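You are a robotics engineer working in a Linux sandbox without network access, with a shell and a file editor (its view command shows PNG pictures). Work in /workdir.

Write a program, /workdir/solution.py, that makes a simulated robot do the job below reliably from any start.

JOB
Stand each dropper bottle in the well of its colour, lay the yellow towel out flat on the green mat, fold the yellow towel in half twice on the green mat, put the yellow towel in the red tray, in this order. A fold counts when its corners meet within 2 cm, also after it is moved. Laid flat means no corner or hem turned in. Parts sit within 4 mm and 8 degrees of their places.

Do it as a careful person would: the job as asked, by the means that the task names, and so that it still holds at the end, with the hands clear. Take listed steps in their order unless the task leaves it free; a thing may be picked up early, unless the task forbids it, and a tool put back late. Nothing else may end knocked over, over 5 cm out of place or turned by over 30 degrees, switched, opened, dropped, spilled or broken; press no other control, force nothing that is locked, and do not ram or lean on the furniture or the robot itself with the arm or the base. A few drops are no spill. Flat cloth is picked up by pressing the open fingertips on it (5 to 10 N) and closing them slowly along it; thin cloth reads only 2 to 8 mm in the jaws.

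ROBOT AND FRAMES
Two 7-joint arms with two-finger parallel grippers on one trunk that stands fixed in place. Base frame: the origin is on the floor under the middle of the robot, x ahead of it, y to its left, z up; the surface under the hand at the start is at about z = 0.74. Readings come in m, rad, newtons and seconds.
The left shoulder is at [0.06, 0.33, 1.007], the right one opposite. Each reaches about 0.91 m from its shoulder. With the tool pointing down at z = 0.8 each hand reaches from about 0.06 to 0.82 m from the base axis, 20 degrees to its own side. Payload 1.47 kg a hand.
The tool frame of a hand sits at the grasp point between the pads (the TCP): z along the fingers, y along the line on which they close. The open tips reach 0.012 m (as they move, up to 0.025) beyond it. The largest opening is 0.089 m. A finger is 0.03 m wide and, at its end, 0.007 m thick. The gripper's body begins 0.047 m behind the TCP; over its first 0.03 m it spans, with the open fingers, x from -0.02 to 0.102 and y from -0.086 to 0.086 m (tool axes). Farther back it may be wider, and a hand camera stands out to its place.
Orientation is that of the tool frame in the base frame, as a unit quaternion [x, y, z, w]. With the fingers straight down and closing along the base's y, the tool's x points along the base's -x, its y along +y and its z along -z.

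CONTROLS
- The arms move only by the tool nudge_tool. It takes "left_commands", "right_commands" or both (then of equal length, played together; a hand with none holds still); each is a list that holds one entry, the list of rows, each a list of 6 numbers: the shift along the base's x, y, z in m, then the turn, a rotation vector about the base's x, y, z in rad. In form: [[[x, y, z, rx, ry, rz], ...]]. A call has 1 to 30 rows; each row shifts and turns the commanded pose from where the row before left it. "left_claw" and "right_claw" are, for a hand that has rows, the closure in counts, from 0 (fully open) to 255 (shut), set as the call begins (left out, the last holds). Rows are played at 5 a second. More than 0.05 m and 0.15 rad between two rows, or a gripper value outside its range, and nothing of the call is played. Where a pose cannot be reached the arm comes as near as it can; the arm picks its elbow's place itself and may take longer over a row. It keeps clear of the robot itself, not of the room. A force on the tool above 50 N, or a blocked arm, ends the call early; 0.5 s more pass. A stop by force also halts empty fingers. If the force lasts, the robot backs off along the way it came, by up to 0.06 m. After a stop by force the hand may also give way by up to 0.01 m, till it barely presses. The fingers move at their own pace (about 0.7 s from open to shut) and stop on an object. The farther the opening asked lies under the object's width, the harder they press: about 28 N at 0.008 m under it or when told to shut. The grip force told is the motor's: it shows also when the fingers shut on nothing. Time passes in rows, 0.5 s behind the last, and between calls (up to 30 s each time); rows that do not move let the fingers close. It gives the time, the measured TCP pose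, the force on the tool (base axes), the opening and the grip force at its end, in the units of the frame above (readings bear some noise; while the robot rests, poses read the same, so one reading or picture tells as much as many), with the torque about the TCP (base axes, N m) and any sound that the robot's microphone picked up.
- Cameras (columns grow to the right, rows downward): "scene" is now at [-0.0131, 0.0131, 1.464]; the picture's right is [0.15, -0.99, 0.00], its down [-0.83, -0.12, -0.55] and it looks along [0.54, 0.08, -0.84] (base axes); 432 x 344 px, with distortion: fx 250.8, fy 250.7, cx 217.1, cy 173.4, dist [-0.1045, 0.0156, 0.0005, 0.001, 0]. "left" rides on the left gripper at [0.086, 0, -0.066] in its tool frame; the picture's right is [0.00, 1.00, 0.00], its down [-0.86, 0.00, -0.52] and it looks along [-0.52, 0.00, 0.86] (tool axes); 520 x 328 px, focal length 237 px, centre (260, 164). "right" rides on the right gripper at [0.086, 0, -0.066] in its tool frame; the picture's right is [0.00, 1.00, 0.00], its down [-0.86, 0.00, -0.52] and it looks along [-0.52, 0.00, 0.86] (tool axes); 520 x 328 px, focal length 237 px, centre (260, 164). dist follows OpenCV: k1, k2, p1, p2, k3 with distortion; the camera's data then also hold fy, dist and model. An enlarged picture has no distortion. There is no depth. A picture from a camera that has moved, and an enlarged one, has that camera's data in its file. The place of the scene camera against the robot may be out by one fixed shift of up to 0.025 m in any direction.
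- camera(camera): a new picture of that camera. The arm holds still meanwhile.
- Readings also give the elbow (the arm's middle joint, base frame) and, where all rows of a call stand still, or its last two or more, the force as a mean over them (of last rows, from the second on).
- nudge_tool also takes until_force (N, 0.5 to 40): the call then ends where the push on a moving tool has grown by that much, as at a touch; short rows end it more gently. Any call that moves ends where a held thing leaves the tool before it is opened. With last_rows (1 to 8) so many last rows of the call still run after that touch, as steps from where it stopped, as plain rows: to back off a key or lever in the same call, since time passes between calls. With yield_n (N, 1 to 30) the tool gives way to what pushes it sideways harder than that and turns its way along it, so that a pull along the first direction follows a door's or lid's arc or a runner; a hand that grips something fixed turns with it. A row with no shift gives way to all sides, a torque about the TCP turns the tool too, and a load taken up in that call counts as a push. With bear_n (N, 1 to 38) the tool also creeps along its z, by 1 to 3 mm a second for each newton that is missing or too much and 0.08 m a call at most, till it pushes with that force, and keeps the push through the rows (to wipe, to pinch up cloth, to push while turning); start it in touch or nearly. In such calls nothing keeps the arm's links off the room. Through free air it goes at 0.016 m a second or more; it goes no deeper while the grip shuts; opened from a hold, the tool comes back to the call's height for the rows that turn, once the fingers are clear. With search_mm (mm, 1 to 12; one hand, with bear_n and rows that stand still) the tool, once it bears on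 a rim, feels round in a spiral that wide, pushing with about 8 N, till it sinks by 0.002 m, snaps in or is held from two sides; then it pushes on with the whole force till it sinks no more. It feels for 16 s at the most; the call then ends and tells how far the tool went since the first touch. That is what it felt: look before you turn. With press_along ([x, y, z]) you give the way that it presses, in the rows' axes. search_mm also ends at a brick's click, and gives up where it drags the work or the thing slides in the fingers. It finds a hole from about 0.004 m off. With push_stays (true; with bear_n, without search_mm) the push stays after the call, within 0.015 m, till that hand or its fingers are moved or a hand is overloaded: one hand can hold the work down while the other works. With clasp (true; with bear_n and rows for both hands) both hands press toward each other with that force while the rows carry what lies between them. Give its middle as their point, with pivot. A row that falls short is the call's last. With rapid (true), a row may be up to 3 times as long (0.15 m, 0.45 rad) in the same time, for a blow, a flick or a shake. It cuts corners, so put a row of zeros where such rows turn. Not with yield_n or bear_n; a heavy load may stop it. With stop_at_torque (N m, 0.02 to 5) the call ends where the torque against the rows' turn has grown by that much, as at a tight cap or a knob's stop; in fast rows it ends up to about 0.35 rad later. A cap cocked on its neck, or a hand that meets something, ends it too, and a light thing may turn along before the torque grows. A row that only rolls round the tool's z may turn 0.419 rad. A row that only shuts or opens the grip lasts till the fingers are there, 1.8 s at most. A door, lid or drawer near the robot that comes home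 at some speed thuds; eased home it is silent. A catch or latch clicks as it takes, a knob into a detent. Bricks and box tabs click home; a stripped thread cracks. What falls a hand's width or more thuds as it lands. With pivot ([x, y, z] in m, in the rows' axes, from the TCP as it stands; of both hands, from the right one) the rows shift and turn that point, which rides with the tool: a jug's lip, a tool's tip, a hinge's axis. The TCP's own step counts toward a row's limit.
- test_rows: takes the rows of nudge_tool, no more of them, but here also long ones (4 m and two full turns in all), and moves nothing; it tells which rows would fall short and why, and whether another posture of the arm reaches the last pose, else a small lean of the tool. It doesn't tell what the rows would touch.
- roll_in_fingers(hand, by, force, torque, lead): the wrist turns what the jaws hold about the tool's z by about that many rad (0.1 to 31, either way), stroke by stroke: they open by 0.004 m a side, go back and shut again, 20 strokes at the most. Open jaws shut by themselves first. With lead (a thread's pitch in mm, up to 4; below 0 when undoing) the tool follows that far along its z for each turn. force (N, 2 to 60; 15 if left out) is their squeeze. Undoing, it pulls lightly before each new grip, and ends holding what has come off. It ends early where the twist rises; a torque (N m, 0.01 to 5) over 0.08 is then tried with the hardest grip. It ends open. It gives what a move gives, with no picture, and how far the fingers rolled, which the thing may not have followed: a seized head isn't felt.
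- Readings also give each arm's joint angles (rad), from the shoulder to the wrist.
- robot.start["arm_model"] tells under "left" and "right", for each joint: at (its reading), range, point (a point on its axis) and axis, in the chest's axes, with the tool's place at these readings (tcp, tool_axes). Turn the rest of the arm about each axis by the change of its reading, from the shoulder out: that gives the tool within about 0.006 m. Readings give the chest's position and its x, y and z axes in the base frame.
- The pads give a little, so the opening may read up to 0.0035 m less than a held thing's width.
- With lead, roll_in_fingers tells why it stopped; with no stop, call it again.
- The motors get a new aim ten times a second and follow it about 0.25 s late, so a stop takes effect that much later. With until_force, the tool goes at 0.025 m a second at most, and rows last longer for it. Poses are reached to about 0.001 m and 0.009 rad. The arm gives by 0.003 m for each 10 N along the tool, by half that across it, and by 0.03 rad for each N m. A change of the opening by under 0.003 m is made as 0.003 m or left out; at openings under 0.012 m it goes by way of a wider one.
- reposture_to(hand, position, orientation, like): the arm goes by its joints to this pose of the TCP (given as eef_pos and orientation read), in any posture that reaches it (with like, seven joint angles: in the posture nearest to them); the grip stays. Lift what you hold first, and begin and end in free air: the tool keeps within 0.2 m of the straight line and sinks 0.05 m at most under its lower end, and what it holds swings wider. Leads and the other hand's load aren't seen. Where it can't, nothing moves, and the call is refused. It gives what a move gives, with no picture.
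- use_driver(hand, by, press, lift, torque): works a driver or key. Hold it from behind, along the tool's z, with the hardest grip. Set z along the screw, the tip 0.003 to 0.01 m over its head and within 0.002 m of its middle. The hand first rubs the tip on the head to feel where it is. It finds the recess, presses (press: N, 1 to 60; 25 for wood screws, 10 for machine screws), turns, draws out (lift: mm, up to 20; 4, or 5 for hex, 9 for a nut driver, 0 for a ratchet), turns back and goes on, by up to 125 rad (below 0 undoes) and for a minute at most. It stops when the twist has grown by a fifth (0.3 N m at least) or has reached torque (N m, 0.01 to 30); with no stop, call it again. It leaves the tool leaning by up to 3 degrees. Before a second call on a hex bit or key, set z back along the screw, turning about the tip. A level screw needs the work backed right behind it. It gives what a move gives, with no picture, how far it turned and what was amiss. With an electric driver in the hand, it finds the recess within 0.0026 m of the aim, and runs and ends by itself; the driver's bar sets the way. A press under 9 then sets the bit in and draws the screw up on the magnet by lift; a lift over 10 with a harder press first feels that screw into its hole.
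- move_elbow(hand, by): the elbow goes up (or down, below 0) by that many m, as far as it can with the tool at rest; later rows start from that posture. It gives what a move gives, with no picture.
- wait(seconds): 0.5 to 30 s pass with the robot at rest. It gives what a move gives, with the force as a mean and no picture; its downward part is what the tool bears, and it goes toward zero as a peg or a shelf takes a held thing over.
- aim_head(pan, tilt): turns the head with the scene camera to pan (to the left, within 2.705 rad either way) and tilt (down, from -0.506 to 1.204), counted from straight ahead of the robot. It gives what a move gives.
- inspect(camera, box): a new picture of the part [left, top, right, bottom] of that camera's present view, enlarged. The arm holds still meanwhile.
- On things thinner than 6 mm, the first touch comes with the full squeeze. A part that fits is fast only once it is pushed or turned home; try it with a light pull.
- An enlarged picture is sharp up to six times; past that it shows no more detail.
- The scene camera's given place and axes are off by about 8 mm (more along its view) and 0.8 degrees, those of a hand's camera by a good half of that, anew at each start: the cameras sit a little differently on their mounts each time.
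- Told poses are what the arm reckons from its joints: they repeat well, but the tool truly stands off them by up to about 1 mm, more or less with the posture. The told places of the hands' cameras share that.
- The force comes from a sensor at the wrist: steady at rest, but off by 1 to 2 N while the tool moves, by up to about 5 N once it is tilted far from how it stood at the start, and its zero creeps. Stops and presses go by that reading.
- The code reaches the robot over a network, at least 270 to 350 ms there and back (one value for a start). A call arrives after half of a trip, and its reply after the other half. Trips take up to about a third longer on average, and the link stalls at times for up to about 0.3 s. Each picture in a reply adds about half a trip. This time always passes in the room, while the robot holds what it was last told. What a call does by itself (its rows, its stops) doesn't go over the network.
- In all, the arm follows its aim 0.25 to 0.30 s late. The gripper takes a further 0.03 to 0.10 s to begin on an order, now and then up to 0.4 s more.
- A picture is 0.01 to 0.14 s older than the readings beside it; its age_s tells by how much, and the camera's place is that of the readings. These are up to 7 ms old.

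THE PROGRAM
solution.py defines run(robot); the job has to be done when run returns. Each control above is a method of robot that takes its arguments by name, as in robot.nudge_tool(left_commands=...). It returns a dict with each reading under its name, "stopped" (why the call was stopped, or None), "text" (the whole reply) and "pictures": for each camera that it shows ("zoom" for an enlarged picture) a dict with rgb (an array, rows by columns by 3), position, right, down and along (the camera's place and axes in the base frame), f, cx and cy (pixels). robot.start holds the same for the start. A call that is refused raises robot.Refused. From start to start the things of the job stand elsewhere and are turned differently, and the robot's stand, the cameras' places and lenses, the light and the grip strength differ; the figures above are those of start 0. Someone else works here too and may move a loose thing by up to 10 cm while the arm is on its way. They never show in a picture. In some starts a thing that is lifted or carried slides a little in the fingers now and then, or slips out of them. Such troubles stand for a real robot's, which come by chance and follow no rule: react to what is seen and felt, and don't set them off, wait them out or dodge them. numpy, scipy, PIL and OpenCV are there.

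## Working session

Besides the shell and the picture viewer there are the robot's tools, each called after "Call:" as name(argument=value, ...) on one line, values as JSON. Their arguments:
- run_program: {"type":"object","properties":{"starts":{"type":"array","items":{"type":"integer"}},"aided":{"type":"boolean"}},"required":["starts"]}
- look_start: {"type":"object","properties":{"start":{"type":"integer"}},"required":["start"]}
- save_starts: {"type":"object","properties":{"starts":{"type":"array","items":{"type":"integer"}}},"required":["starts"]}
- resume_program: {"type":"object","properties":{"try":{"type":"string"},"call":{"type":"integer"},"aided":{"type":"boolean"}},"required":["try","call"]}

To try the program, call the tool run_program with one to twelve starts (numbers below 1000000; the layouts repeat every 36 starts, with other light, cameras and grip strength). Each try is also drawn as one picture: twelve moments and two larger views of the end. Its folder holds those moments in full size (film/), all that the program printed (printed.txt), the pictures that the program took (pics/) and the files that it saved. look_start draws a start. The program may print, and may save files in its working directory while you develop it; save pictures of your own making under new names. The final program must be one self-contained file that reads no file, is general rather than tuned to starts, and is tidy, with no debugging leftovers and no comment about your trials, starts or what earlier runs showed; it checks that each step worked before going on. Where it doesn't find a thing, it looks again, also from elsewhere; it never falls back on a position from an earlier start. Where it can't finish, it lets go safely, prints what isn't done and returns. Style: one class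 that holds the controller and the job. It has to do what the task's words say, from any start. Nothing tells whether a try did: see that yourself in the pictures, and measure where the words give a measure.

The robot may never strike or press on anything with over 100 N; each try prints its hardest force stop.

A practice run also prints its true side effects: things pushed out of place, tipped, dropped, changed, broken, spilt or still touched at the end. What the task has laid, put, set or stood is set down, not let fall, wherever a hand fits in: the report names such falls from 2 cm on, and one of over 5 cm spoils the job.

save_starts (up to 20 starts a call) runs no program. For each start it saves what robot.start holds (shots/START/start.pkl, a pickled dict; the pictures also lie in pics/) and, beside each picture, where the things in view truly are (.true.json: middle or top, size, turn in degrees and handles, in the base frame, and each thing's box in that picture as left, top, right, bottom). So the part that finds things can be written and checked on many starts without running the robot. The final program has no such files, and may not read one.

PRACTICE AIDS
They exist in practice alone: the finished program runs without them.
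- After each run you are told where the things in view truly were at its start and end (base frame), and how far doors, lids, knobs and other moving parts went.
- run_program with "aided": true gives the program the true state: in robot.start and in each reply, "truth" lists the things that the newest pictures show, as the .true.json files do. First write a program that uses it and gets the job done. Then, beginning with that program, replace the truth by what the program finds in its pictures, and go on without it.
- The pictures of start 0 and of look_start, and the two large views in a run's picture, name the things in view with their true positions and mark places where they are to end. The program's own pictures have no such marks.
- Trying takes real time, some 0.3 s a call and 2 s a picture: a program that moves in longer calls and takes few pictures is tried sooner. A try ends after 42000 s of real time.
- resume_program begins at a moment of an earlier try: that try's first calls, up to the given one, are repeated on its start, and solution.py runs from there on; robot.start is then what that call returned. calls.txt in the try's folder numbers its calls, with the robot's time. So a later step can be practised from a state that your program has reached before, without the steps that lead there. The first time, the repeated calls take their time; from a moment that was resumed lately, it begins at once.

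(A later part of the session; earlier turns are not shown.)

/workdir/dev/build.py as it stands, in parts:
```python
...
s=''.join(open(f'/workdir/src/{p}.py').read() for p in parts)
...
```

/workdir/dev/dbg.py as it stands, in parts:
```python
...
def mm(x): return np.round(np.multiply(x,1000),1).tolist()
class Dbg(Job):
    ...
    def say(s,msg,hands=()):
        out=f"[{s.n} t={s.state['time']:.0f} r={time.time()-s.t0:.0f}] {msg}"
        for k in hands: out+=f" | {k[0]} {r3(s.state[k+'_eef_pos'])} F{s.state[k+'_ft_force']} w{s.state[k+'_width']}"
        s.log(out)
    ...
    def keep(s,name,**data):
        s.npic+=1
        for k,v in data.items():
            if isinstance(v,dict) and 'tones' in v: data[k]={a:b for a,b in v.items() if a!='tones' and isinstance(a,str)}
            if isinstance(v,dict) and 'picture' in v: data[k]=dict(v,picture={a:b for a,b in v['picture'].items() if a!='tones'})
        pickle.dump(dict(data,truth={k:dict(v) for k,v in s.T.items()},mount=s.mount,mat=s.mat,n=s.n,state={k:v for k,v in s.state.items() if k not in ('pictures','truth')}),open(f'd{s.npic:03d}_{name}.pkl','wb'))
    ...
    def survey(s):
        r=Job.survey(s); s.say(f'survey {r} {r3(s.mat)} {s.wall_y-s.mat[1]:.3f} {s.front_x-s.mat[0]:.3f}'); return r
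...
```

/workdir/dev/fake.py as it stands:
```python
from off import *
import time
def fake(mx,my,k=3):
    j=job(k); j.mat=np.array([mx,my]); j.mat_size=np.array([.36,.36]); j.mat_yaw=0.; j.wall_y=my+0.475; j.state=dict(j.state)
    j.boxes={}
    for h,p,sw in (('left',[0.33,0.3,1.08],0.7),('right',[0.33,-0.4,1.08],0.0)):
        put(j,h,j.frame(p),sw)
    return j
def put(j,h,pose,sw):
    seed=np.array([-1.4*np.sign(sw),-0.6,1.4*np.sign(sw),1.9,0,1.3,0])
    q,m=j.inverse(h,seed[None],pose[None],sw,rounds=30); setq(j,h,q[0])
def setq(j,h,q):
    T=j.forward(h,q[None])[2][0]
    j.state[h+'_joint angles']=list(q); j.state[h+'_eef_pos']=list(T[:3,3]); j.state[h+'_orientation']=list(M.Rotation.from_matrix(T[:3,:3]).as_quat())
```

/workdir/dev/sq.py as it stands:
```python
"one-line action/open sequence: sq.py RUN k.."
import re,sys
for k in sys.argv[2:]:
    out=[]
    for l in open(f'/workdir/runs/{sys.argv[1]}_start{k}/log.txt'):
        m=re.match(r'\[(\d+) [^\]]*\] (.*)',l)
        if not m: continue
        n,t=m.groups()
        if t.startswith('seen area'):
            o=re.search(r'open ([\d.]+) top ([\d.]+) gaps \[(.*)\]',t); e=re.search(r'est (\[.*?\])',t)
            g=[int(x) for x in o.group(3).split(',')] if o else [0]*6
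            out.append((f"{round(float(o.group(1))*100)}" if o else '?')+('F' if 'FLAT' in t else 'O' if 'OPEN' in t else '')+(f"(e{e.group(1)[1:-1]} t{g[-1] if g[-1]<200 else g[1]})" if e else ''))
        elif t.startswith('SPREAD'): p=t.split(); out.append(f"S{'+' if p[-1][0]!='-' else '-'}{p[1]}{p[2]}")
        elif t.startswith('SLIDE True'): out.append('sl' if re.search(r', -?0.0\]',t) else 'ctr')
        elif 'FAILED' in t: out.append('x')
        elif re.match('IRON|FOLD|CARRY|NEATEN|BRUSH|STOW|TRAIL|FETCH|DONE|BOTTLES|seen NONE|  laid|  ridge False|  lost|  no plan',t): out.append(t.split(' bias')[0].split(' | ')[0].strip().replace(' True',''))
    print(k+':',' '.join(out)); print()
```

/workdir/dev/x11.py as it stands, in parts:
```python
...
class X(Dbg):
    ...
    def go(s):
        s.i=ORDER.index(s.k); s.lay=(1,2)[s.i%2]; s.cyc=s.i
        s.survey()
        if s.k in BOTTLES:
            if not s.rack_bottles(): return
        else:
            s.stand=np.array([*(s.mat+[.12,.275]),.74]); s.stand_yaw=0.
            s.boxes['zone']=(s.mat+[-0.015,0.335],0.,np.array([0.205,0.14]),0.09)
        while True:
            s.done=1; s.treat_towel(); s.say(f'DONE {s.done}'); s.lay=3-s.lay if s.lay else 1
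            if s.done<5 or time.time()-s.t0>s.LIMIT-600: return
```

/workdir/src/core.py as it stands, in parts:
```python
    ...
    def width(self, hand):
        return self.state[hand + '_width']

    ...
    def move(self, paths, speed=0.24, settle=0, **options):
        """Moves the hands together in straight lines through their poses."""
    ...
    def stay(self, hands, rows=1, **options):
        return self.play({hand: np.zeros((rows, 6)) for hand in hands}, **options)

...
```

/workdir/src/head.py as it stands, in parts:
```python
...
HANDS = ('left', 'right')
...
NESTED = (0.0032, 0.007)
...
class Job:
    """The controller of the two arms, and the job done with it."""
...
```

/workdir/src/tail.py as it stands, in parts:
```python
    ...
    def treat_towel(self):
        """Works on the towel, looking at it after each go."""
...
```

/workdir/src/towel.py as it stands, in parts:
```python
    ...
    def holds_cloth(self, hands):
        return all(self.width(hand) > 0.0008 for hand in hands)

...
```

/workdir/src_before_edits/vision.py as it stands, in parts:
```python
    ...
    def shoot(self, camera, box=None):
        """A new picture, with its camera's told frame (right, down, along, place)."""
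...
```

```bash
cd /workdir && cat src/tail.py dev/dbg.py dev/build.py dev/g.py dev/r1.py dev/e.py
```

```text
    # ---------------------------------------------------------------- the job

    def next_go(self, towel):
        """Counts a step that the towel shows done, and gives the action that suits it; None once all are done.

        A towel that suits none of a step's actions, or has had enough goes at it, is spread anew.
        """
        goals = {1: self.lies_flat, 2: self.is_halved, 3: self.is_folded, 4: self.is_stowed}
        actions = {2: [(self.lies_flat, self.fold_once)],
                   3: [(self.is_halved, self.fold_again)],
                   4: [(self.awaits_tray, self.stow)]}
        if goals[self.done](towel):
            self.done, self.goes = self.done + 1, 0
        if self.done == len(STEPS):
            return None
        for suits, action in actions.get(self.done, []):
            if self.goes < 4 and suits(towel):
                self.goes += 1
                return action
        if self.done > 1:
            self.done, self.used = 1, []
        return self.flatten

    def treat_towel(self):
        """Works on the towel, looking at it after each go."""
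        self.boxes['stand'] = (self.stand, self.stand_yaw, STAND_HALF, STAND_HEIGHT)
        self.clutter = 0.03
        self.park('left')
        self.find_tray()
        towel = self.find_towel(self.mat + [-0.08, -0.27])
        for _ in range(70):
            action = towel and self.next_go(towel)
            if not action:
                return
            self.park('right')
            towel = self.find_towel(action(towel))

    def work(self):
        """Does the job's steps in their order, and reports those that are not done."""
        try:
            if (self.survey() or self.survey()) and self.rack_bottles():
                self.done = 1
                self.treat_towel()
        except Exception as error:
            print('Stopped by', repr(error))
            if self.holds_bottle():
                self.set_bottle_down(len(WELLS) - 1)
            self.give_up(HANDS)
        for hand in HANDS:
            self.park(hand)
        for step in STEPS[self.done:]:
            print('Not done:', step)


def run(robot):
    Job(robot).work()
import time, pickle, traceback
def which(robot): return min(STARTS,key=lambda k:np.abs(np.array(STARTS[k])-robot.start['left_eef_pos'][:2]).sum())
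NAMES='white black brown pink purple blue teal green yellow orange red'.split()
class Halt(BaseException): pass
def r3(x): return np.round(x,3).tolist()
def mm(x): return np.round(np.multiply(x,1000),1).tolist()
class Dbg(Job):
    LIMIT=9000
    def __init__(s, robot):
        s.T={}; s.n=0; s.t0=time.time(); s.npic=0
        for k,v in MODEL.items(): robot.start.setdefault(k,v)
        s.note(robot.start); s.k=which(robot)
        Job.__init__(s,robot)
    def note(s,o):
        for t in o.get('truth',[]) or []: s.T.setdefault(t['name'],{}).update(t)
    def log(s,m):
        with open('log.txt','a') as f: f.write(str(m)+'\n')
    def late(s):
        if time.time()-s.t0>s.LIMIT: raise Halt
    def call(s,control,**kw):
        s.n+=1
        try: o=Job.call(s,control,**kw)
        except s.robot.Refused as e: s.log(f'   ({s.n} {control}) REFUSED {str(e)[:200]}'); raise
        s.note(o)
        if control in ('nudge_tool','reposture_to','move_elbow'):
            with open('joints.txt','a') as f: f.write(repr((s.n,control,{k:v for k,v in o.items() if k.startswith(('left_','right_','time'))},{k:(v if 'commands' not in k else (len(v[0]),r3(np.sum(v[0],0)))) for k,v in kw.items()}))+'\n')
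        extra=[l[:130] for l in o['text'].split('\n') if not l.startswith(('time:','left_','right_','chest','head pan','left joints','right joints','taken','hardest press','stops so far')) and 'as much as was asked' not in l]
        if extra and control!='inspect': s.log(f"   ({s.n} {control}) "+' / '.join(extra))
        return o
    def say(s,msg,hands=()):
        out=f"[{s.n} t={s.state['time']:.0f} r={time.time()-s.t0:.0f}] {msg}"
        for k in hands: out+=f" | {k[0]} {r3(s.state[k+'_eef_pos'])} F{s.state[k+'_ft_force']} w{s.state[k+'_width']}"
        s.log(out)
    def truth(s):
        t=s.T.get('yellow towel')
        if not t: return ''
        C=np.array(t['own_corners']); D=np.linalg.norm(C[:,None]-C,axis=2)
        return f"open {t['lies_open']} top {t['top_z']} gaps {np.round(np.sort(D[np.triu_indices(4,1)])*1000).astype(int).tolist()}"
    def keep(s,name,**data):
        s.npic+=1
        for k,v in data.items():
            if isinstance(v,dict) and 'tones' in v: data[k]={a:b for a,b in v.items() if a!='tones' and isinstance(a,str)}
            if isinstance(v,dict) and 'picture' in v: data[k]=dict(v,picture={a:b for a,b in v['picture'].items() if a!='tones'})
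        pickle.dump(dict(data,truth={k:dict(v) for k,v in s.T.items()},mount=s.mount,mat=s.mat,n=s.n,state={k:v for k,v in s.state.items() if k not in ('pictures','truth')}),open(f'd{s.npic:03d}_{name}.pkl','wb'))
    def plan(s,choices):
        t=time.process_time(); p=Job.plan(s,choices)
        if p is None: s.log(f'   plan FAILED {[(h,len(c[0])) for h,c in choices.items()]}')
        elif max(o['cost'] for o in p.values())>3: s.log('   plan '+str({h:(int(o['index']),round(float(o['cost']),2),bool(o['by_joints'])) for h,o in p.items()})+f' cpu {time.process_time()-t:.1f}')
        return p
    def adopt(s,geo,mount):
        s.mat,s.mat_size,s.mat_yaw,s.mat_z,s.wall_y=[np.array(g) if isinstance(g,list) else g for g in geo]; s.mount={h:np.array(m) for h,m in mount.items()}; m=s.mat; s.table_z=s.mat_z-0.002
        s.front_x=m[0]-0.228; s.stand=np.array([*(m+[.12,.275]),.74]); s.stand_yaw=0.; s.clutter=0.03
        s.boxes={'stand':(s.stand,0.,STAND_HALF,STAND_HEIGHT)}
    def survey(s):
        r=Job.survey(s); s.say(f'survey {r} {r3(s.mat)} {s.wall_y-s.mat[1]:.3f} {s.front_x-s.mat[0]:.3f}'); return r
    # bottles
    def enlarge(s,hand,points):
        p=Job.enlarge(s,hand,points)
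        if hand=='left': s.keep('zoom',pic=p,stand=s.stand)
        return p
    def tb(s,w): t=s.T.get(NAMES[w]+' dropper bottle',dict(centre=[0,0,0],tilt=-1)); return np.array(t['centre']),t['tilt']
    def aim_at_bottle(s,w):
        f=Job.aim_at_bottle(s,w); s.say(f"aim {NAMES[w]} "+('NONE' if f is None else f"err {mm((f-s.tb(w)[0])[:2])} moved {mm((f-s.feet[w])[:2])}")+f" tilt {np.arccos(-s.pose('left')[2,2]):.2f}"); return f
    def aim_at_well(s,w,reach):
        old=s.stand; f=Job.aim_at_well(s,w,reach)
        if f is None or reach<0.005: s.say(f"  well shift {mm((s.stand-old)[:2])} "+('NONE' if f is None else '')+f" foot-true {mm(s.held_foot()+0.0385*UP-s.tb(w)[0])} tilt {s.tb(w)[1]} w {s.width('left')}")
        return f
    def sink(s,d,v):
        z=s.pose('left')[2,3]; r=Job.sink(s,d,v)
        if r: s.say(f"  touch after {(z-s.pose('left')[2,3])*1000:.1f}/{d*1000:.0f}")
        return r
    def rack_bottle(s,w,plan):
        r=Job.rack_bottle(s,w,plan)
        if not r: s.say(f'FAILED {NAMES[w]} {s.tb(w)}',['left'])
        s.late(); return r
    def survey_stand(s):
        s.late(); r=Job.survey_stand(s); s.say(f'stand {r} {None if s.stand is None else (r3(s.stand[:2]-s.mat),round(s.stand_yaw,3))}'); return r
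    def survey_bottles(s,wells,f):
        Job.survey_bottles(s,wells,f); s.say(f'found {len(s.feet)}+{len(s.fallen)}/{len(wells)} '+str({NAMES[w]:round(1000*float(np.linalg.norm((f-s.tb(w)[0])[:2]))) for w,f in s.feet.items()})+str({NAMES[w]:(r3(f+0.0385*a),s.tb(w)) for w,(f,a) in s.fallen.items()}))
    def aim_at_fallen(s,w):
        r=Job.aim_at_fallen(s,w); s.say(f"aim fallen {NAMES[w]} "+('NONE' if r is None else f"err {mm(r[0]+0.0385*r[1]-s.tb(w)[0])} axis {np.degrees(s.heading(r[1])):.0f}")+f" {s.T.get(NAMES[w]+' dropper bottle')}"); return r
    def right_bottle(s,w):
        r=Job.right_bottle(s,w); s.say(f"righted {NAMES[w]} {r} standing {w in s.feet}"); return r
    def filled_wells(s):
        r=Job.filled_wells(s); s.say(f'filled {sorted(r)} racked {sorted(s.racked)}'); return r
    def rack_bottles(s):
        r=Job.rack_bottles(s); s.say(f'BOTTLES {r} bias {mm(s.bias)}'); return r
    # towel
    def see_towel(s,c):
        t=Job.see_towel(s,c)
        if t:
            sd,st,bl=s.measure(t); s.say(f"seen area {t['area']:.4f} at {r3(t['middle']-s.mat)} {np.round(sd*1000).astype(int).tolist()} stray {st*1000:.1f} blunt {bl.max():.2f} "+''.join(n for n,f in (('OPEN ',s.is_open),('FLAT ',s.lies_flat)) if f(t))+(f"est {[round(c['gap']*1000) for c in s.loose_corners(t)]} " if s.done>1 else '')+'| '+s.truth())
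            s.keep('towel',towel=t,geo=(s.mat,s.mat_size,s.mat_yaw,s.mat_z,s.wall_y),tray=(s.tray,s.tray_yaw))
        else: s.say('seen NONE '+s.truth())
        s.late(); return t
    def find_tray(s):
        r=Job.find_tray(s); s.say(f"tray {r} {None if s.tray is None else r3(s.tray)} {s.T.get('red tray',{}).get('top')}"); return r
    def pinch(s,grips,width=PINCH):
        n=s.n; r=Job.pinch(s,grips,width); s.say(f"  pinch {r} calls {s.n-n} "+str({h[0]:s.width(h) for h in grips})); return r
    def spread_plan(s,towel,pair):
        p,w=Job.spread_plan(s,towel,pair)
        if p: p['left']['pair']=pair
        return p,w
    def spread(s,plan,way):
        a,b=plan['left']['pair']; C=np.array(s.T['yellow towel']['own_corners'])[:,:2] if 'yellow towel' in s.T else np.zeros((4,2)); nm=lambda t:'abcd'[np.linalg.norm(C-t['place'],axis=1).argmin()]+str(round(1000*float(np.linalg.norm(C-t['place'],axis=1).min())))
        s.say(f"SPREAD {nm(a)} {nm(b)} apart {np.linalg.norm(a['place']-b['place']):.3f} way {way}"); s.keep('marks',marks=[a['place'],b['place']])
        r=Job.spread(s,plan,way)
        if not r: s.say('  spread FAILED',HANDS)
        return r
    def trail(s,g,i):
        r=Job.trail(s,g,i); s.say(f'TRAIL {r}'); return r
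    def fetch(s,t): s.say('FETCH'); return Job.fetch(s,t)
    def slide(s,c,sh):
        r=Job.slide(s,c,sh); s.say(f'SLIDE {r} {r3(sh.mean(0))}'); return r
    def give_up(s,hands): s.say('  give up',hands); Job.give_up(s,hands)
    def fold_once(s,t): s.say('FOLD1'); return Job.fold_once(s,t)
    def fold_again(s,t): s.say('FOLD2'); return Job.fold_again(s,t)
    def take_ridge(s,path):
        n=s.n; r=Job.take_ridge(s,path); s.say(f'  ridge {r} calls {s.n-n}',HANDS); return r
    def stow(s,t):
        s.say('STOW'); return Job.stow(s,t)
    def stow_plan(s,*a):
        p=Job.stow_plan(s,*a)
        if p: q=p['right']['path']; s.say(f"  lean {np.arcsin(abs(q[1][2,0])):.2f} way {np.degrees(s.heading((q[5]-q[3])[:2,3])):.0f}")
        return p
    def take_spine(s,p,o):
        r=Job.take_spine(s,p,o); s.say(f"  spine {r} lean {np.arcsin(abs(p['right']['path'][1][2,0])):.2f}",['right']); return r
    def push_bottle(s,w,p):
        r=Job.push_bottle(s,w,p); s.say(f'pushed {NAMES[w]} {r}',['left']); return r
    def fallen_plan(s,w):
        r=Job.fallen_plan(s,w); s.say(f"  fallen plan {NAMES[w]} "+('NONE' if not r else f"upright {r[4][2]} opening {r[2]} cost {r[0]['left']['cost']:.1f}")); return r
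    def feel_for_bottle(s,w):
        r=Job.feel_for_bottle(s,w); s.say(f'felt {NAMES[w]} {r}'); return r
    def go(s): s.work()
def run(robot):
    b=X(robot)
    try: b.go()
    except Halt: b.say('HALT')
    except Exception: b.log(traceback.format_exc()); print(traceback.format_exc()[-600:])
import sys,pickle,os
parts=[p for p in ('head','core','vision','survey','bottles','towel','fold','tail') if os.path.exists(f'/workdir/src/{p}.py')]
s=''.join(open(f'/workdir/src/{p}.py').read() for p in parts)
if len(sys.argv)>1:
    tab={k:pickle.load(open(f'/workdir/shots/{k}/start.pkl','rb'))['left_eef_pos'][:2] for k in range(36)}
    d=pickle.load(open('/workdir/shots/3/start.pkl','rb'))
    s+=f"\n\nSTARTS={tab}\nMODEL={ {k:d[k] for k in ('arm_model','chest position')} }\n"
    s+=open('/workdir/dev/dbg.py').read()
    for f in sys.argv[1:]: s+=open(f).read()
open('/workdir/solution.py','w').write(s)
compile(s,'solution.py','exec')
GEO=[[0.6101638721423422, 0.02515473124419577], [0.35996474475471013, 0.359919594023255], 0.0005069581761754716, 0.7417546991910116, 0.49813710362155106],{'left': [[0.9999984465421022, 0.0016114181878914553, 0.0007143142208342817, -0.006460576728842875], [-0.0016128984590573596, 0.9999965431654245, 0.0020765875281467524, 0.0009769422304878217], [-0.0007109655006565812, -0.0020777364185615224, 0.9999975887668089, -0.003517693699354449], [0.0, 0.0, 0.0, 1.0]], 'right': [[0.9999956277186315, -0.0021023167070582166, 0.0020796172925446324, 0.002019015292106674], [0.0021020679409813926, 0.9999977832351566, 0.00012179960633134775, -0.00022159791094361443], [-0.0020798687438694343, -0.0001174275769490297, 0.9999978301760322, -0.004677339062098452], [0.0, 0.0, 0.0, 1.0]]}
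class R(Dbg):
    def setup(s):
        s.adopt(*GEO); s.done=3; s.way=np.array([0,-1.]); s.out=[]
    def loose_corners(s,t):
        C=np.array(s.T['yellow towel']['own_corners']); top=C[1,:2]; K=s.corners(t); k=np.linalg.norm(K-top,axis=1).argmin()
        return [dict(place=top,inward=s.heading(s.unit(K[k-1]-K[k])+s.unit(K[k-3]-K[k])),tip=K[k],gap=0.0)]
    def rep(s,tag,way=None,zoom=True):
        way=s.way if way is None else way
        s.shoot('scene'); t=s.T['yellow towel']; C=np.array(t['own_corners']); D=np.linalg.norm(C[:,None]-C,axis=2).max()
        if not hasattr(s,'order'): s.order=[1,0,3,2]
        C=C[s.order]; m=C[1:3].mean(0); E=C-m
        if zoom:
            p=s.shoot('scene'); c=np.array(t['centre'] if 'centre' in t else t['top']); u=s.project(p,np.array([[c[0],c[1],0.76]]))[0]; u=np.clip(u,[45,36],[387,308]); s.keep('z',pic=s.shoot('scene',[u[0]-45,u[1]-36,u[0]+45,u[1]+36]))
        I=lambda v:str(np.round(np.asarray(v)*1000).astype(int).tolist()).replace(' ','')
        print(f"{tag} t{time.time()-s.t0:.0f} gap {D*1000:.0f} short{I(E[:,:2]@way)} across{I(E[:,:2]@[-way[1],way[0]])} z{I(C[:,2]-0.742)} top {t['top_z']} at{I(m[:2])} w{s.width('right')}")
    def lay0(s):
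        by={'left':np.array([0.026,0.179,0.112]),'right':np.array([0.028,0.18,0.117])}
        P={h:s.pose(h) for h in HANDS}; crease=np.array([[0.596,0.026],[0.447,0.026]]); centre=np.clip([0.55,0.03],s.mat-[0.085,0.075],s.mat+[0.08,-0.02])
        return {h:Job.lay_path(s,h,P[h],crease,centre,s.way,low) for h,low in zip(HANDS,(0.018,0.037))}
    def fold0(s):
        s.lay_fold({h:dict(path=p) for h,p in s.lay0().items()})
    def wall(s,spine,out,inset,opening,roll,force=10,steps=None):
        grips,costs=zip(*s.straddles(spine-inset*out,out,opening))
        grips=[s.moved(g,turn=roll*np.array([-out[1],out[0],0])) for g in grips]
        plan=s.plan({'right':([[s.moved(g,0.08*UP),g,s.moved(g,[*(0.1*out),0.05])] for g in grips],costs)}); s.enter(plan,opening); g=plan['right']['path'][1]
        s.move({'right':[s.moved(g,0.022*UP)]},speed=0.15,settle=2); s.free=s.state; s.press(plan,force); off=s.load('right',s.free)
        s.work_finger({'right':out},np.linspace(opening-0.008,0.012,steps or (4 if opening>0.03 else 2)),force); s.bear(plan,2,force,opening=0)
        print('load',np.round(off,3),'z',s.pose('right')[2,3].round(4)); return g
    def mini(s,g,out):
        s.move({'right':[s.moved(g,[*(0.01*out),0.045])]},speed=0.1,settle=1); s.rep('lift')
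        s.move({'right':[s.moved(g,[*(0.05*out),0.05])]},speed=0.12); s.move({'right':[s.moved(g,[*(0.08*out),0.014])]},speed=0.05,until_force=4)
        s.rep('down'); s.stay(['right'],3,opening=0.035); s.leave({'right':[s.moved(s.pose('right'),0.08*UP)]}); s.rep('end')
    def away(s):
        s.move({'left':[s.moved(s.pose('left'),[-0.05,0.2,0.08])]})
    def again(s,spine,out,inset,opening,roll,force=10):
        g=s.moved(s.pinch_pose(spine-inset*out,0.0,0,opening),turn=roll*np.array([-out[1],out[0],0])); H=['right']
        s.move({'right':[s.moved(g,0.04*UP),s.moved(g,0.018*UP)]},speed=0.15,settle=2,opening=opening); s.free=s.state; s.press(H,force); off=s.load('right',s.free)
        s.work_finger({'right':out},np.linspace(opening-0.008,0.012,4 if opening>0.036 else 2),force); s.bear(H,2,force,opening=0); w=s.width('right')
        s.move({'right':[s.moved(s.pose('right'),0.03*UP)]},speed=0.1); print('face',inset+opening/2,'load',np.round(off,3),'w',w,s.width('right')); return g
    def drop(s,g):
        s.move({'right':[s.moved(g,0.012*UP)]},speed=0.1,opening=None); s.stay(['right'],2,opening=0.035); s.leave({'right':[s.moved(s.pose('right'),0.04*UP)]})
    def unpinch(s,g,out):
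        s.move({'right':[s.moved(g,0.01*UP)]},speed=0.1); s.bear(['right'],4,6); s.work_finger({'right':out},(0.016,0.03,0.044),6); s.leave({'right':[s.moved(s.pose('right'),0.04*UP)]})
    def rolled(s,pose,angle,shift=(0,0,0)):
        tip=pose[:3,3]+0.025*pose[:3,2]; new=s.moved(pose,turn=angle*np.cross(UP,np.r_[s.way,0])); return s.moved(new,shift,to=tip-0.025*new[:3,2])
    def fold_r(s,angle,run=0.0,down=0.0):
        P=s.lay0(); w=np.r_[s.way,0]
        for h,p in P.items():
            end=s.rolled(p[4],angle,run*w-down*UP); P[h]=p[:3]+[s.rolled(p[3],angle*0.6),end,s.moved(end,(p[5]-p[4])[:3,3]),s.moved(p[6],run*w)]
        s.P=P; s.move({h:P[h][:2] for h in HANDS},speed=0.15,settle=2); ok=s.move({h:P[h][2:5] for h in HANDS},speed=0.12); s.rep(f'held {ok}',zoom=False)
        s.stay(HANDS,2,opening=0.03); s.leave({h:P[h][5:6] for h in HANDS})
    def pat(s,back,run,force=4):
        P=s.lay0(); w=np.r_[s.way,0]; low={}
        for h in HANDS:
            p=P[h][4]; tip=p[:3,3]+0.025*p[:3,2]; low[h]=s.moved(p,(s.mat_z+0.02+0.015*abs(p[2,0])-tip[2])*UP-back*w)
        s.move({h:[s.moved(low[h],0.04*UP),low[h]] for h in HANDS},speed=0.15,opening=0); s.bear(HANDS,10,force); print([s.force(h)[2] for h in HANDS])
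        s.bear(HANDS,4,force,{h:run*s.way for h in HANDS}); s.leave({h:[s.moved(s.pose(h),0.05*UP)] for h in HANDS})
class X(R):
    SHARE=0.8
    def raw(s,tag):
        s.shoot('scene'); C=np.array(s.T['yellow towel']['own_corners'])[[1,0,3,2]]; print(tag,'outer-inner',mm(C[0]-C[1]),mm(C[3]-C[2]),s.width('left'),s.width('right'))
    def go(s):
        s.setup(); L=s.pose('left'); s.stay(['left'],2,opening=0.08); s.leave({'left':[s.moved(L,0.06*UP)]}); s.keep('z',pic=s.shoot('left')); s.raw('open')
        g=s.moved(s.pinch_pose(np.array([0.596-0.056,0.026]),0.0,-0.3,CREASE_PINCH),0.021*UP); print(r3(L[:3,3]),r3(g[:3,3]),r3(L[:3,0]),r3(g[:3,0]))
        print(s.take_ridge([s.moved(g,0.06*UP),g])); s.keep('z',pic=s.shoot('left')); s.raw('gripped')
        crease=np.array([[0.596,0.026],[0.447,0.026]]); centre=np.array([0.55,0.005])
        print(s.lay_fold({h:dict(path=Job.lay_path(s,h,s.pose(h),crease,centre,s.way,low)) for h,low in zip(HANDS,(0.006,0.037))},0.05)); s.keep('z',pic=s.shoot('left'))
        t=s.see_towel(np.array([.55,0.0])); s.rep('fold',zoom=False); s.keep('z',pic=t['picture']); print(s.n)
        s.park('right'); c=s.stow(t); t=s.see_towel(c); s.rep('tray',zoom=False); s.keep('z',pic=t['picture']); print(s.is_quartered(t),s.in_tray(t['outline'],-0.003),r3(t['middle']-s.tray))
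```

```bash
cd /workdir && python3 dev/sq.py 037 54 | cut -c1-900; grep -n "seen" runs/037_start54/log.txt | sed -n 1,40p | cut -c1-170; cat dev/tq.py; ls runs/037_start54/*towel.pkl | head -50
```

```text
54: BOTTLES 21 S+d2a3 39 S-c42a2 41 S+c6d1 83 sl 91 sl 94 ctr 89 sl 94 ctr 96 sl 97 S+d4a3 91 sl 96 ctr 98 ctr 96 sl 99 sl 100 S-c2b6 93 sl 98O ctr 99F FOLD1 49(e4, 4 t12) FOLD2 29(e51 t54) S-c1b133 x 30 S+c35a36 30 S-d1a42 29 S+c11a35 36 S-c5d0 63 S+a5b5 71 S-d30c1 75 S+a38b14 79

63:[284 t=456 r=2047] seen area 0.0177 at [-0.106, -0.298] [170, 84, 161, 99] stray 26.3 blunt 2.92 | open 0.21 top 0.797 gaps [57, 99, 103, 106, 121, 124]
67:[314 t=525 r=2828] seen area 0.0345 at [-0.076, 0.007] [274, 81, 228, 192] stray 42.9 blunt 2.46 | open 0.39 top 0.782 gaps [113, 158, 187, 219, 261, 270]
71:[347 t=597 r=3554] seen area 0.0355 at [-0.057, 0.001] [49, 368, 248, 260] stray 24.4 blunt 2.19 | open 0.41 top 0.77 gaps [97, 188, 228, 252, 255, 395]
75:[377 t=664 r=4192] seen area 0.0734 at [-0.018, -0.016] [257, 276, 290, 258] stray 18.5 blunt 2.55 | open 0.83 top 0.765 gaps [236, 259, 264, 287, 370, 370]
77:[391 t=695 r=4366] seen area 0.0803 at [0.029, -0.018] [281, 276, 295, 262] stray 17.7 blunt 2.60 | open 0.91 top 0.762 gaps [247, 266, 276, 294, 383, 384]
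79:[405 t=724 r=4519] seen area 0.0842 at [-0.023, -0.018] [283, 286, 295, 271] stray 13.6 blunt 2.51 | open 0.94 top 0.759 gaps [258, 275, 279, 295, 391, 392]
81:[419 t=750 r=4650] seen area 0.0808 at [-0.06, -0.001] [278, 275, 287, 275] stray 15.7 blunt 2.50 | open 0.89 top 0.758 gaps [261, 265, 274, 286, 378, 391]
83:[433 t=778 r=4790] seen area 0.0838 at [-0.093, 0.002] [281, 282, 293, 271] stray 15.1 blunt 2.54 | open 0.94 top 0.756 gaps [263, 270, 275, 294, 389, 391]
85:[445 t=808 r=4934] seen area 0.0853 at [-0.037, 0.007] [281, 290, 294, 273] stray 14.4 blunt 2.52 | open 0.96 top 0.757 gaps [262, 275, 279, 294, 392, 392]
87:[461 t=839 r=5093] seen area 0.0853 at [-0.085, 0.006] [281, 286, 295, 277] stray 12.0 blunt 2.55 | open 0.97 top 0.755 gaps [267, 275, 277, 296, 393, 396]
91:[491 t=906 r=5608] seen area 0.0813 at [-0.034, 0.025] [277, 286, 257, 288] stray 10.0 blunt 2.46 | open 0.91 top 0.759 gaps [254, 280, 281, 290, 388, 392]
93:[507 t=938 r=5713] seen area 0.0858 at [0.01, 0.024] [276, 291, 285, 289] stray 10.2 blunt 2.34 | open 0.96 top 0.756 gaps [268, 280, 281, 289, 391, 400]
95:[520 t=966 r=5866] seen area 0.0873 at [-0.042, 0.004] [287, 283, 286, 296] stray 7.9 blunt 2.44 | open 0.98 top 0.753 gaps [278, 284, 289, 296, 398, 413]
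97:[532 t=996 r=6006] seen area 0.0861 at [0.008, 0.004] [280, 293, 286, 294] stray 7.8 blunt 2.34 | open 0.96 top 0.756 gaps [275, 282, 283, 295, 401, 402]
99:[544 t=1022 r=6136] seen area 0.0877 at [-0.049, 0.004] [289, 284, 286, 295] stray 6.9 blunt 2.39 | open 0.99 top 0.753 gaps [280, 284, 290, 296, 401, 412]
101:[558 t=1050 r=6270] seen area 0.0873 at [-0.086, 0.005] [284, 287, 286, 294] stray 8.3 blunt 2.38 | open 1.0 top 0.753 gaps [283, 284, 289, 296, 403, 412]
106:[593 t=1126 r=6835] seen area 0.0828 at [-0.071, -0.006] [280, 279, 288, 294] stray 17.2 blunt 1.92 | open 0.93 top 0.769 gaps [278, 281, 287, 297, 403, 405]
108:[609 t=1154 r=6967] seen area 0.0865 at [-0.091, -0.005] [287, 287, 288, 292] stray 6.5 blunt 1.93 OPEN | open 0.98 top 0.754 gaps [286, 288, 290, 297, 410, 412]
110:[623 t=1186 r=7109] seen area 0.0885 at [-0.003, 0.003] [291, 293, 289, 295] stray 5.0 blunt 1.91 OPEN FLAT | open 0.99 top 0.751 gaps [287, 292, 293, 296, 412, 414]
113:[641 t=1234 r=7431] seen area 0.0445 at [-0.045, 0.002] [144, 296, 142, 298] stray 7.7 blunt 1.94 est [4, 4] | open 0.49 top 0.754 gaps [2, 12, 292, 293, 297, 298]
117:[669 t=1299 r=7915] seen area 0.0249 at [-0.093, -0.033] [181, 133, 146, 124] stray 26.6 blunt 2.25 est [51] | open 0.29 top 0.769 gaps [3, 30, 47, 49, 53, 54]
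124:[692 t=1360 r=8450] seen area 0.0272 at [-0.009, 0.001] [123, 138, 142, 229] stray 24.4 blunt 2.79 | open 0.3 top 0.797 gaps [38, 111, 137, 140, 162, 172]
128:[721 t=1426 r=9350] seen area 0.0254 at [-0.089, 0.001] [143, 114, 160, 251] stray 39.0 blunt 2.62 | open 0.3 top 0.78 gaps [83, 106, 162, 181, 208, 222]
133:[752 t=1496 r=9973] seen area 0.0245 at [-0.0, 0.004] [155, 244, 45, 288] stray 47.2 blunt 2.94 | open 0.29 top 0.783 gaps [79, 114, 174, 207, 250, 278]
137:[783 t=1563 r=10538] seen area 0.0300 at [-0.106, 0.004] [48, 227, 227, 300] stray 28.8 blunt 2.67 | open 0.36 top 0.782 gaps [37, 200, 222, 228, 234, 298]
141:[814 t=1633 r=11062] seen area 0.0551 at [-0.108, -0.004] [196, 259, 278, 211] stray 18.9 blunt 2.10 | open 0.63 top 0.777 gaps [197, 212, 244, 284, 310, 343]
145:[846 t=1707 r=11698] seen area 0.0645 at [-0.029, 0.024] [225, 283, 243, 275] stray 23.0 blunt 2.30 | open 0.71 top 0.777 gaps [196, 242, 272, 280, 327, 375]
150:[881 t=1777 r=12419] seen area 0.0647 at [-0.113, 0.017] [244, 269, 210, 260] stray 28.4 blunt 2.50 | open 0.75 top 0.765 gaps [224, 233, 269, 271, 352, 354]
155:[916 t=1855 r=13133] seen area 0.0714 at [-0.047, 0.019] [257, 281, 217, 281] stray 13.7 blunt 2.23 | open 0.79 top 0.766 gaps [177, 250, 283, 284, 310, 391]
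"sheet of the views after each second fold"
from off import *
ims=[]
for k in sys.argv[2:]:
    n=0; last=None
    for f in sorted(glob.glob(f'/workdir/runs/{sys.argv[1]}_start{k}/d*_towel.pkl')):
        d=pickle.load(open(f,'rb')); t=d['towel']; o=d['truth']['yellow towel']['lies_open']
        if last and 0.47<last<0.53 and o<0.32 and t['area']<0.033 and prev>0.95:
            im=np.ascontiguousarray(t['picture']['rgb']); h,w=im.shape[:2]; im=im[:,w//2-int(h*0.6):w//2+int(h*0.6)]; im=cv2.resize(im,(390,325)); cv2.putText(im,f"{k} n{d['n']}",(4,18),0,0.6,(255,255,255),2); ims.append(im)
        prev=last or 0; last=o
while len(ims)%4: ims.append(ims[0]*0)
cv2.imwrite('v.png',np.vstack([np.hstack(ims[i:i+4]) for i in range(0,len(ims),4)])[...,::-1])
runs/037_start54/d040_towel.pkl
runs/037_start54/d042_towel.pkl
runs/037_start54/d044_towel.pkl
runs/037_start54/d046_towel.pkl
runs/037_start54/d047_towel.pkl
runs/037_start54/d048_towel.pkl
runs/037_start54/d049_towel.pkl
runs/037_start54/d050_towel.pkl
runs/037_start54/d051_towel.pkl
runs/037_start54/d052_towel.pkl
runs/037_start54/d054_towel.pkl
runs/037_start54/d055_towel.pkl
runs/037_start54/d056_towel.pkl
runs/037_start54/d057_towel.pkl
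runs/037_start54/d058_towel.pkl
runs/037_start54/d059_towel.pkl
runs/037_start54/d061_towel.pkl
runs/037_start54/d062_towel.pkl
runs/037_start54/d063_towel.pkl
runs/037_start54/d064_towel.pkl
runs/037_start54/d065_towel.pkl
runs/037_start54/d067_towel.pkl
runs/037_start54/d069_towel.pkl
runs/037_start54/d071_towel.pkl
runs/037_start54/d073_towel.pkl
runs/037_start54/d075_towel.pkl
runs/037_start54/d077_towel.pkl
runs/037_start54/d079_towel.pkl
runs/037_start54/d081_towel.pkl
```

```bash
cd /workdir && cat > dev/x12.py <<'EOF'
ORDER=[0,1,3,4,5,6,7,11,17,24,30,19]
class X(Dbg):
    LIMIT=5700
    def take_ridge(s,path):
        n=s.n; s.move({'left': path[:1]}, speed=0.12, opening=0.08); s.keep('z',pic=s.shoot('left')); s.raw('before')
        s.move({'left': path[1:]}, speed=0.12); W=[]
        for opening in (0.03, 0): s.stay(['left'], 3, opening=opening)
        W.append(s.width('left'))
        if not NESTED[0] < s.width('left') < NESTED[1]:
            s.raw('first')
            for opening in (0.03, 0): s.stay(['left'], 3, opening=opening)
            W.append(s.width('left'))
        s.keep('z',pic=s.shoot('left')); s.raw('gripped'); s.say(f'  ridge RIDGE {s.RIDGE} widths {W}',HANDS)
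        return s.holds_cloth(HANDS)
    def raw(s,tag):
        s.shoot('scene'); s.say(f"  raw {tag} {mm(np.array(s.T['yellow towel']['own_corners'])-[0,0,0.742])}")
    def corners_meet(s,t,count):
        return True if count==1 and s.done==3 else Job.corners_meet(s,t,count)
    def open_out(s,t):
        if time.time()-s.t0>s.LIMIT-(2600 if s.folded else 1000): raise Halt
        return Job.open_out(s,t)
    def fold_again(s,t):
        s.folded=True; return Dbg.fold_again(s,t)
    def late(s):
        if time.time()-s.t0>s.LIMIT+(500 if s.done>1 else 0): raise Halt
    def go(s):
        i=ORDER.index(s.k); s.RIDGE=(0.0,0.02,0.04)[i%3]; s.SHARE=(0.6,0.8)[i%2]; s.folded=False
        s.survey(); s.say(f'VARIANT {s.RIDGE} {s.SHARE}')
        s.stand=np.array([*(s.mat+[.12,.275]),.74]); s.stand_yaw=0.
        s.boxes['zone']=(s.mat+[-0.015,0.335],0.,np.array([0.205,0.14]),0.09)
        s.done=1; s.treat_towel(); s.say(f'DONE {s.done}')
EOF
python3 dev/build.py dev/x12.py && cat dev/t11.py | head -40
```

```text
"offline plan check"
from fake import *
src=open('/workdir/solution.py').read(); m=types.ModuleType('x'); exec(compile(src,'x','exec'),m.__dict__)
for run,k in [('028',18),('028',17)]:
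    D=load(f'{run}_start{k}','towel'); r=job(k%36).robot; j=m.X(r); j.i=0; j.log=lambda x:None; j.state=dict(j.state)
    j.keep=lambda *a,**k:None; j.find_tray=lambda:True
    for h,p,sw in (('left',[0.33,0.3,1.08],0.7),('right',[0.33,-0.4,1.08],0.0)): put(j,h,j.frame(p),sw)
    def enter(plan,o=None): print(' ',[(h[0],round(float(v['cost']),1),round(float(np.arcsin(abs(v['path'][1][2,0]))),2)) for h,v in sorted(plan.items())],end=''); return False
    j.enter=enter; j.give_up=lambda h:None; j.release_spine=lambda:None; j.clutter=.03; seen=set(); print(k,np.round(D[0]['geo'][0],3))
    for d in D:
        j.mat,j.mat_size,j.mat_yaw,j.mat_z,j.wall_y=d['geo']; j.mount=d['mount']; t=d['towel']; t['picture']['tones']=j.tones(t['picture']['rgb']); t.setdefault('height',j.mat_z+0.002)
        j.boxes['stand']=(np.array([*(j.mat+[.12,.275]),.74]),0.,m.STAND_HALF,m.STAND_HEIGHT)
        j.tray,j.tray_yaw=d['tray']; j.mind_tray()
        if t['area']>0.084: j.note_pattern(t); continue
        if not j.swatches: continue
        if 'h' not in seen and j.is_halved(t):
            seen.add('h')
            for j.RIDGE in (0,0.025,0.04): print(' ',j.RIDGE,end=''); m.Job.fold_again(j,t)
            print()
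```

```bash
cd /workdir && cat dev/fake.py | head -80; grep -n "Error\|Traceback" runs/039_start1/log.txt | head
```

```text
from off import *
import time
def fake(mx,my,k=3):
    j=job(k); j.mat=np.array([mx,my]); j.mat_size=np.array([.36,.36]); j.mat_yaw=0.; j.wall_y=my+0.475; j.state=dict(j.state)
    j.boxes={}
    for h,p,sw in (('left',[0.33,0.3,1.08],0.7),('right',[0.33,-0.4,1.08],0.0)):
        put(j,h,j.frame(p),sw)
    return j
def put(j,h,pose,sw):
    seed=np.array([-1.4*np.sign(sw),-0.6,1.4*np.sign(sw),1.9,0,1.3,0])
    q,m=j.inverse(h,seed[None],pose[None],sw,rounds=30); setq(j,h,q[0])
def setq(j,h,q):
    T=j.forward(h,q[None])[2][0]
    j.state[h+'_joint angles']=list(q); j.state[h+'_eef_pos']=list(T[:3,3]); j.state[h+'_orientation']=list(M.Rotation.from_matrix(T[:3,:3]).as_quat())
```

```bash
cd /workdir/dev && cat off.py | cut -c1-220 && cat tc.py | cut -c1-260 && cat ../src/survey.py | sed -n 1,123p
```

```text
"offline helpers"
import sys,pickle,types,numpy as np,cv2,glob,json,os
sys.path.insert(0,'/workdir/dev')
from tile import tile
def module():
    parts=[p for p in ('head','core','vision','survey','bottles','towel','fold','tail') if os.path.exists(f'/workdir/src/{p}.py')]
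    m=types.ModuleType('sol'); exec(compile(''.join(open(f'/workdir/src/{p}.py').read() for p in parts),'sol','exec'),m.__dict__); return m
M=module()
def job(k=3):
    r=types.SimpleNamespace(start=pickle.load(open(f'/workdir/shots/{k}/start.pkl','rb')),Refused=Exception)
    r.camera=lambda camera: dict(r.start)
    return M.Job(r)
def things(k):
    T={}
    for cam in ('scene','left','right'):
        for t in json.load(open(f'/workdir/shots/{k}/pics/000_{cam}.true.json'))['things']: T.setdefault(t['name'],{}).update(t)
    return T
def load(run,pat='*'):
    D=[pickle.load(open(f,'rb'))|{'file':f} for f in sorted(glob.glob(f'/workdir/runs/{run}/d*_{pat}.pkl'))]
    for d in D:
        for v in d.values():
            if isinstance(v,dict) and 'rgb' in v: v['tones']=M.Job.tones(v['rgb'])
    return D
def bgr(p): return np.ascontiguousarray(p['rgb'][...,::-1])
def show(ims,cols=3,scale=1.0): tile(ims,'/workdir/dev/v.png',cols,scale)
def draw(j,t,corners=None,c=None,half=0.22,marks=(),text=''):
    c=j.mat if c is None else c
    pts=j.grid(c,half,0.001,j.mat_z+0.002); im=np.nan_to_num(j.sample(t['picture'],pts))[::-1,::-1,::-1].astype(np.uint8).copy(); n=im.shape[0]
    P=lambda p: (int(round(n-1-(p[1]-pts[0,0,1])*1000)),int(round(n-1-(p[0]-pts[0,0,0])*1000)))
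    for p in t['outline'][::6]: cv2.circle(im,P(p),0,(255,0,255),-1)
    for x in j.tips(t):
        cv2.line(im,P(x['place']-0.004*j.towards(x['inward'])),P(x['place']-0.012*j.towards(x['inward'])),(255,255,255),1); cv2.putText(im,'%d'%min(9,x['rating']*10),P(x['place']-0.022*j.towards(x['inward'])+[-.004,.004]
    for i,p in enumerate(corners if corners is not None else []): cv2.circle(im,P(p),3,(0,0,255),1); cv2.putText(im,'abcd'[i],P(np.array(p[:2])+[0,-.005]),0,0.4,(0,0,255),1)
    for p in marks: cv2.circle(im,P(p),9,(255,128,0),1)
    cv2.putText(im,text,(3,14),0,0.45,(255,255,255),1)
    return im
def pics(run,cam='*'):
    out={}
    for f in sorted(glob.glob(f'/workdir/runs/{run}/pics/*_{cam}.png')):
        p=json.load(open(f[:-3]+'json')); p['rgb']=cv2.imread(f)[...,::-1].copy(); told=np.eye(4)
        told[:3,:3]=M.Rotation.from_matrix(np.column_stack([p[k] for k in ('right','down','along')])).as_matrix(); told[:3,3]=p['position']
        n,c=os.path.basename(f)[:-4].split('_')[:2]; out[int(n),c]=dict(p,told=told,camera=c,tones=M.Job.tones(p['rgb']))
    return out
NAMES='white black brown pink purple blue teal green yellow orange red'.split()
np.set_printoptions(precision=4,suppress=True,linewidth=170)
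"corner components after each fold: tc.py RUN"
from off import *
I=lambda v:str(np.round(np.asarray(v)*1000).astype(int).tolist()).replace(' ','')
for run in sorted(glob.glob(f'/workdir/runs/{sys.argv[1]}_start*')):
    order=None; out=[]; last=None
    for f in sorted(glob.glob(run+'/d*_towel.pkl')):
        d=pickle.load(open(f,'rb')); t=d['truth'].get('yellow towel')
        if not t: continue
        C=np.array(t['own_corners']); E=C[:,:2]-C[:,:2].mean(0); D=np.linalg.norm(C[:,None]-C,axis=2); g=np.sort(D[np.triu_indices(4,1)])
        if t['lies_open']>0.9: order=[int((E@v).argmax()) for v in ([1,1],[-1,1],[-1,-1],[1,-1])]; last='F'
        elif order and last=='F' and g[1]<0.03 and g[2]>0.25: C=C[order]; out.append(f"H b-a{I((C[0]-C[1])[:2])} c-d{I((C[3]-C[2])[:2])} z{I(C[:,2]-.742)}"); last='H'
        elif order and last=='H' and g[-1]<0.12: C=C[order]; E=C-C[1:3].mean(0); out.append(f"Q {g[-1]*1000:.0f} short{I(-E[:,1])} x{I(E[:,0])} z{I(C[:,2]-.742)} top {t['top_z']}"); last='Q'
        else: last=None
    if out: print(os.path.basename(run)[-7:],' | '.join(out[:4]))

    # ----------------------------------------------------------------- survey

    @staticmethod
    def ratio(colours, a, b):
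        """How much one colour channel outweighs another, from -1 to 1."""
        return (colours[..., a] - colours[..., b]) / (colours[..., a] + colours[..., b] + 6)

    @staticmethod
    def largest(mask):
        """The largest patch of a mask, its holes filled."""
        labels, count = ndimage.label(mask)
        if not count:
            return mask
        return ndimage.binary_fill_holes(labels == 1 + np.argmax(np.bincount(labels.ravel())[1:]))

    @staticmethod
    def rectangle(points):
        """Centre, sides and yaw (within 45 degrees) of the least rectangle around points."""
        centre, sides, angle = cv2.minAreaRect(np.float32(points[:, :2] * 1000))
        quarters = round(angle / 90)
        sides = sides[::-1] if quarters % 2 else sides
        return np.array(centre) / 1000, np.array(sides) / 1000, np.radians(angle - 90 * quarters)

    def spot_mat(self, picture):
        """Finds the mat roughly."""
        points = self.grid([0.6, 0.1], [0.55, 0.7], 0.004, self.mat_z)
        colours = self.sample(picture, points)
        green = (self.ratio(colours, GREEN, RED) > 0.12) & (self.ratio(colours, GREEN, BLUE) > -0.02)
        green = self.largest(ndimage.binary_opening(ndimage.binary_closing(green), iterations=3))
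        if green.sum() * 0.004 ** 2 < 0.04:
            return False
        self.mat, self.mat_size, self.mat_yaw = self.rectangle(points[green])
        return True

    def mat_edges(self, picture, reach):
        """Pixels on the mat's four edges, and for each the number of its edge."""
        found, sides = [], []
        across = np.arange(-reach - 0.006, reach + 0.006, 0.0005)
        for side in range(4):
            out = self.towards(self.mat_yaw + side * np.pi / 2)
            along = np.linspace(-0.47, 0.47, 30)[:, None] * self.mat_size[1 - side % 2] * [-out[1], out[0]]
            places = (self.mat + along)[:, None] + (self.mat_size[side % 2] / 2 + across)[:, None] * out
            points = np.concatenate([places, np.full(places.shape[:2] + (1,), self.mat_z)], -1)
            for line, colours in zip(points, self.sample(picture, points)):
                green = np.nan_to_num(self.ratio(colours, GREEN, RED))
                k = 12 + np.argmax(np.convolve(green, np.repeat([-1, 1], 12), 'valid')[:-1])
                inner, outer = colours[k - 12:k - 6].mean(0), colours[k + 6:k + 12].mean(0)
                if (self.ratio(inner, GREEN, RED) > 0.1 and outer[RED] > 1.5 * inner[RED]
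                        and -0.25 < self.ratio(outer, GREEN, RED) < -0.02):
                    share = (outer[RED] - colours[k - 6:k + 6, RED]) / (outer[RED] - inner[RED])
                    offset = np.clip(share, 0, 1).sum() - 6.5
                    found.append(self.project(picture, line[k] + offset * (line[1] - line[0])))
                    sides.append(side)
        return np.reshape(found, (-1, 2)), np.array(sides, int)

    def calibrate(self, pictures):
        """Fits the mat and how the hand cameras truly sit to the mat's edges in all pictures."""
        def adopt(values):
            self.mat, self.mat_size, self.mat_yaw, self.mat_z = values[:2], values[2:4], values[4], values[5]
            for hand, error in zip(HANDS, values[6:].reshape(2, 6)):
                self.mount[hand] = self.moved(np.eye(4), error[:3], error[3:])

        def misfit(values):
            adopt(values)
            errors = [values[6:] / np.tile(np.repeat([0.005, 0.008], 3), 2), (values[:6] - guess) / 0.05]
            for picture, (pixels, sides) in zip(pictures, edges):
                points = self.cast(picture, pixels, self.mat_z)
                out = self.towards(self.mat_yaw + sides * np.pi / 2).T
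                errors.append((((points[:, :2] - self.mat) * out).sum(1) - self.mat_size[sides % 2] / 2) / 0.002)
            return np.concatenate(errors)

        guess = np.r_[self.mat, self.mat_size, self.mat_yaw, self.mat_z]
        values = np.r_[guess, np.zeros(12)]
        for reach in (0.06, 0.02, 0.004):
            edges = [self.mat_edges(picture, reach) for picture in pictures]
            fit = least_squares(misfit, values, loss='soft_l1', f_scale=0.5, x_scale=0.01)
            values = fit.x
            adopt(values)
        self.table_z = self.mat_z - 0.002
        return np.median(np.abs(fit.fun[18:])) * 0.002 if len(fit.fun) > 60 else np.inf

    def table_edge(self, pictures, way):
        """How far from the mat's middle the table ends in a direction; None if no end shows."""
        runs = np.arange(self.mat_size.max() / 2 + 0.004, 0.62, 0.002)
        places = self.mat + runs[:, None, None] * way + np.linspace(-0.15, 0.15, 31)[:, None] * [-way[1], way[0]]
        points = np.concatenate([places, np.full(places.shape[:2] + (1,), self.table_z)], -1)
        wood = np.hstack([np.where(self.in_sight(picture, points), self.ratio(self.sample(picture, points), RED, BLUE), np.nan)
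                          for picture in pictures])
        wood = np.ma.median(np.ma.masked_invalid(wood), 1).filled(np.nan)
        drop = np.nan_to_num(np.convolve(wood, np.repeat([-1, 1], 6) / 6, 'valid'))
        return runs[drop.argmax() + 6] if drop.max() > 0.08 else None

    def survey(self):
        """Finds the mat, the wall and the table's front, and calibrates both hand cameras on the way."""
        self.unfold_arms()
        for pan, tilt in ((None, None), (0.1, 0.95), (-0.4, 0.9), (0.5, 0.9)):
            if pan is not None:
                self.call('aim_head', pan=pan, tilt=tilt)
            if self.spot_mat(self.shoot('scene')):
                break
        else:
            return False
        pictures = []
        for hand in ('right', 'left'):
            for (x, y), distance, yaws, tilts in (
                    ((0, 0.12), 0.42, (0,), (SIGHT, 0.55, 0.8)),
                    ((0.08, -0.1), 0.33, (-1.4, -1.0, -0.6), (SIGHT, 0.6)),
                    ((0.08, 0.0), 0.3, (0,), (0.9, 0.7, 0.5)),
                    ((-0.08, 0.0), 0.3, (1.4, 1.0, 0.6), (SIGHT, 0.6)),
                    ((0.1, 0.18), 0.28, (0, -0.3), (SIGHT, 0.55, 0.8))):
                target = [*(self.mat + [x, y * SIDE[hand]]), self.mat_z]
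                if self.look_at(hand, target, distance, np.multiply(yaws, SIDE[hand]), tilts):
                    pictures.append(self.shoot(hand))
            if hand == 'right':
                self.park(hand)
        if self.calibrate(pictures) > 0.0015:
            return False
        left, front = (self.table_edge(pictures, np.array(way)) for way in ((0, 1), (-1, 0)))
        if left:
            self.wall_y = self.mat[1] + left + 0.017
        self.front_x = self.mat[0] - (front or self.mat_size[0] / 2)
        return True
```

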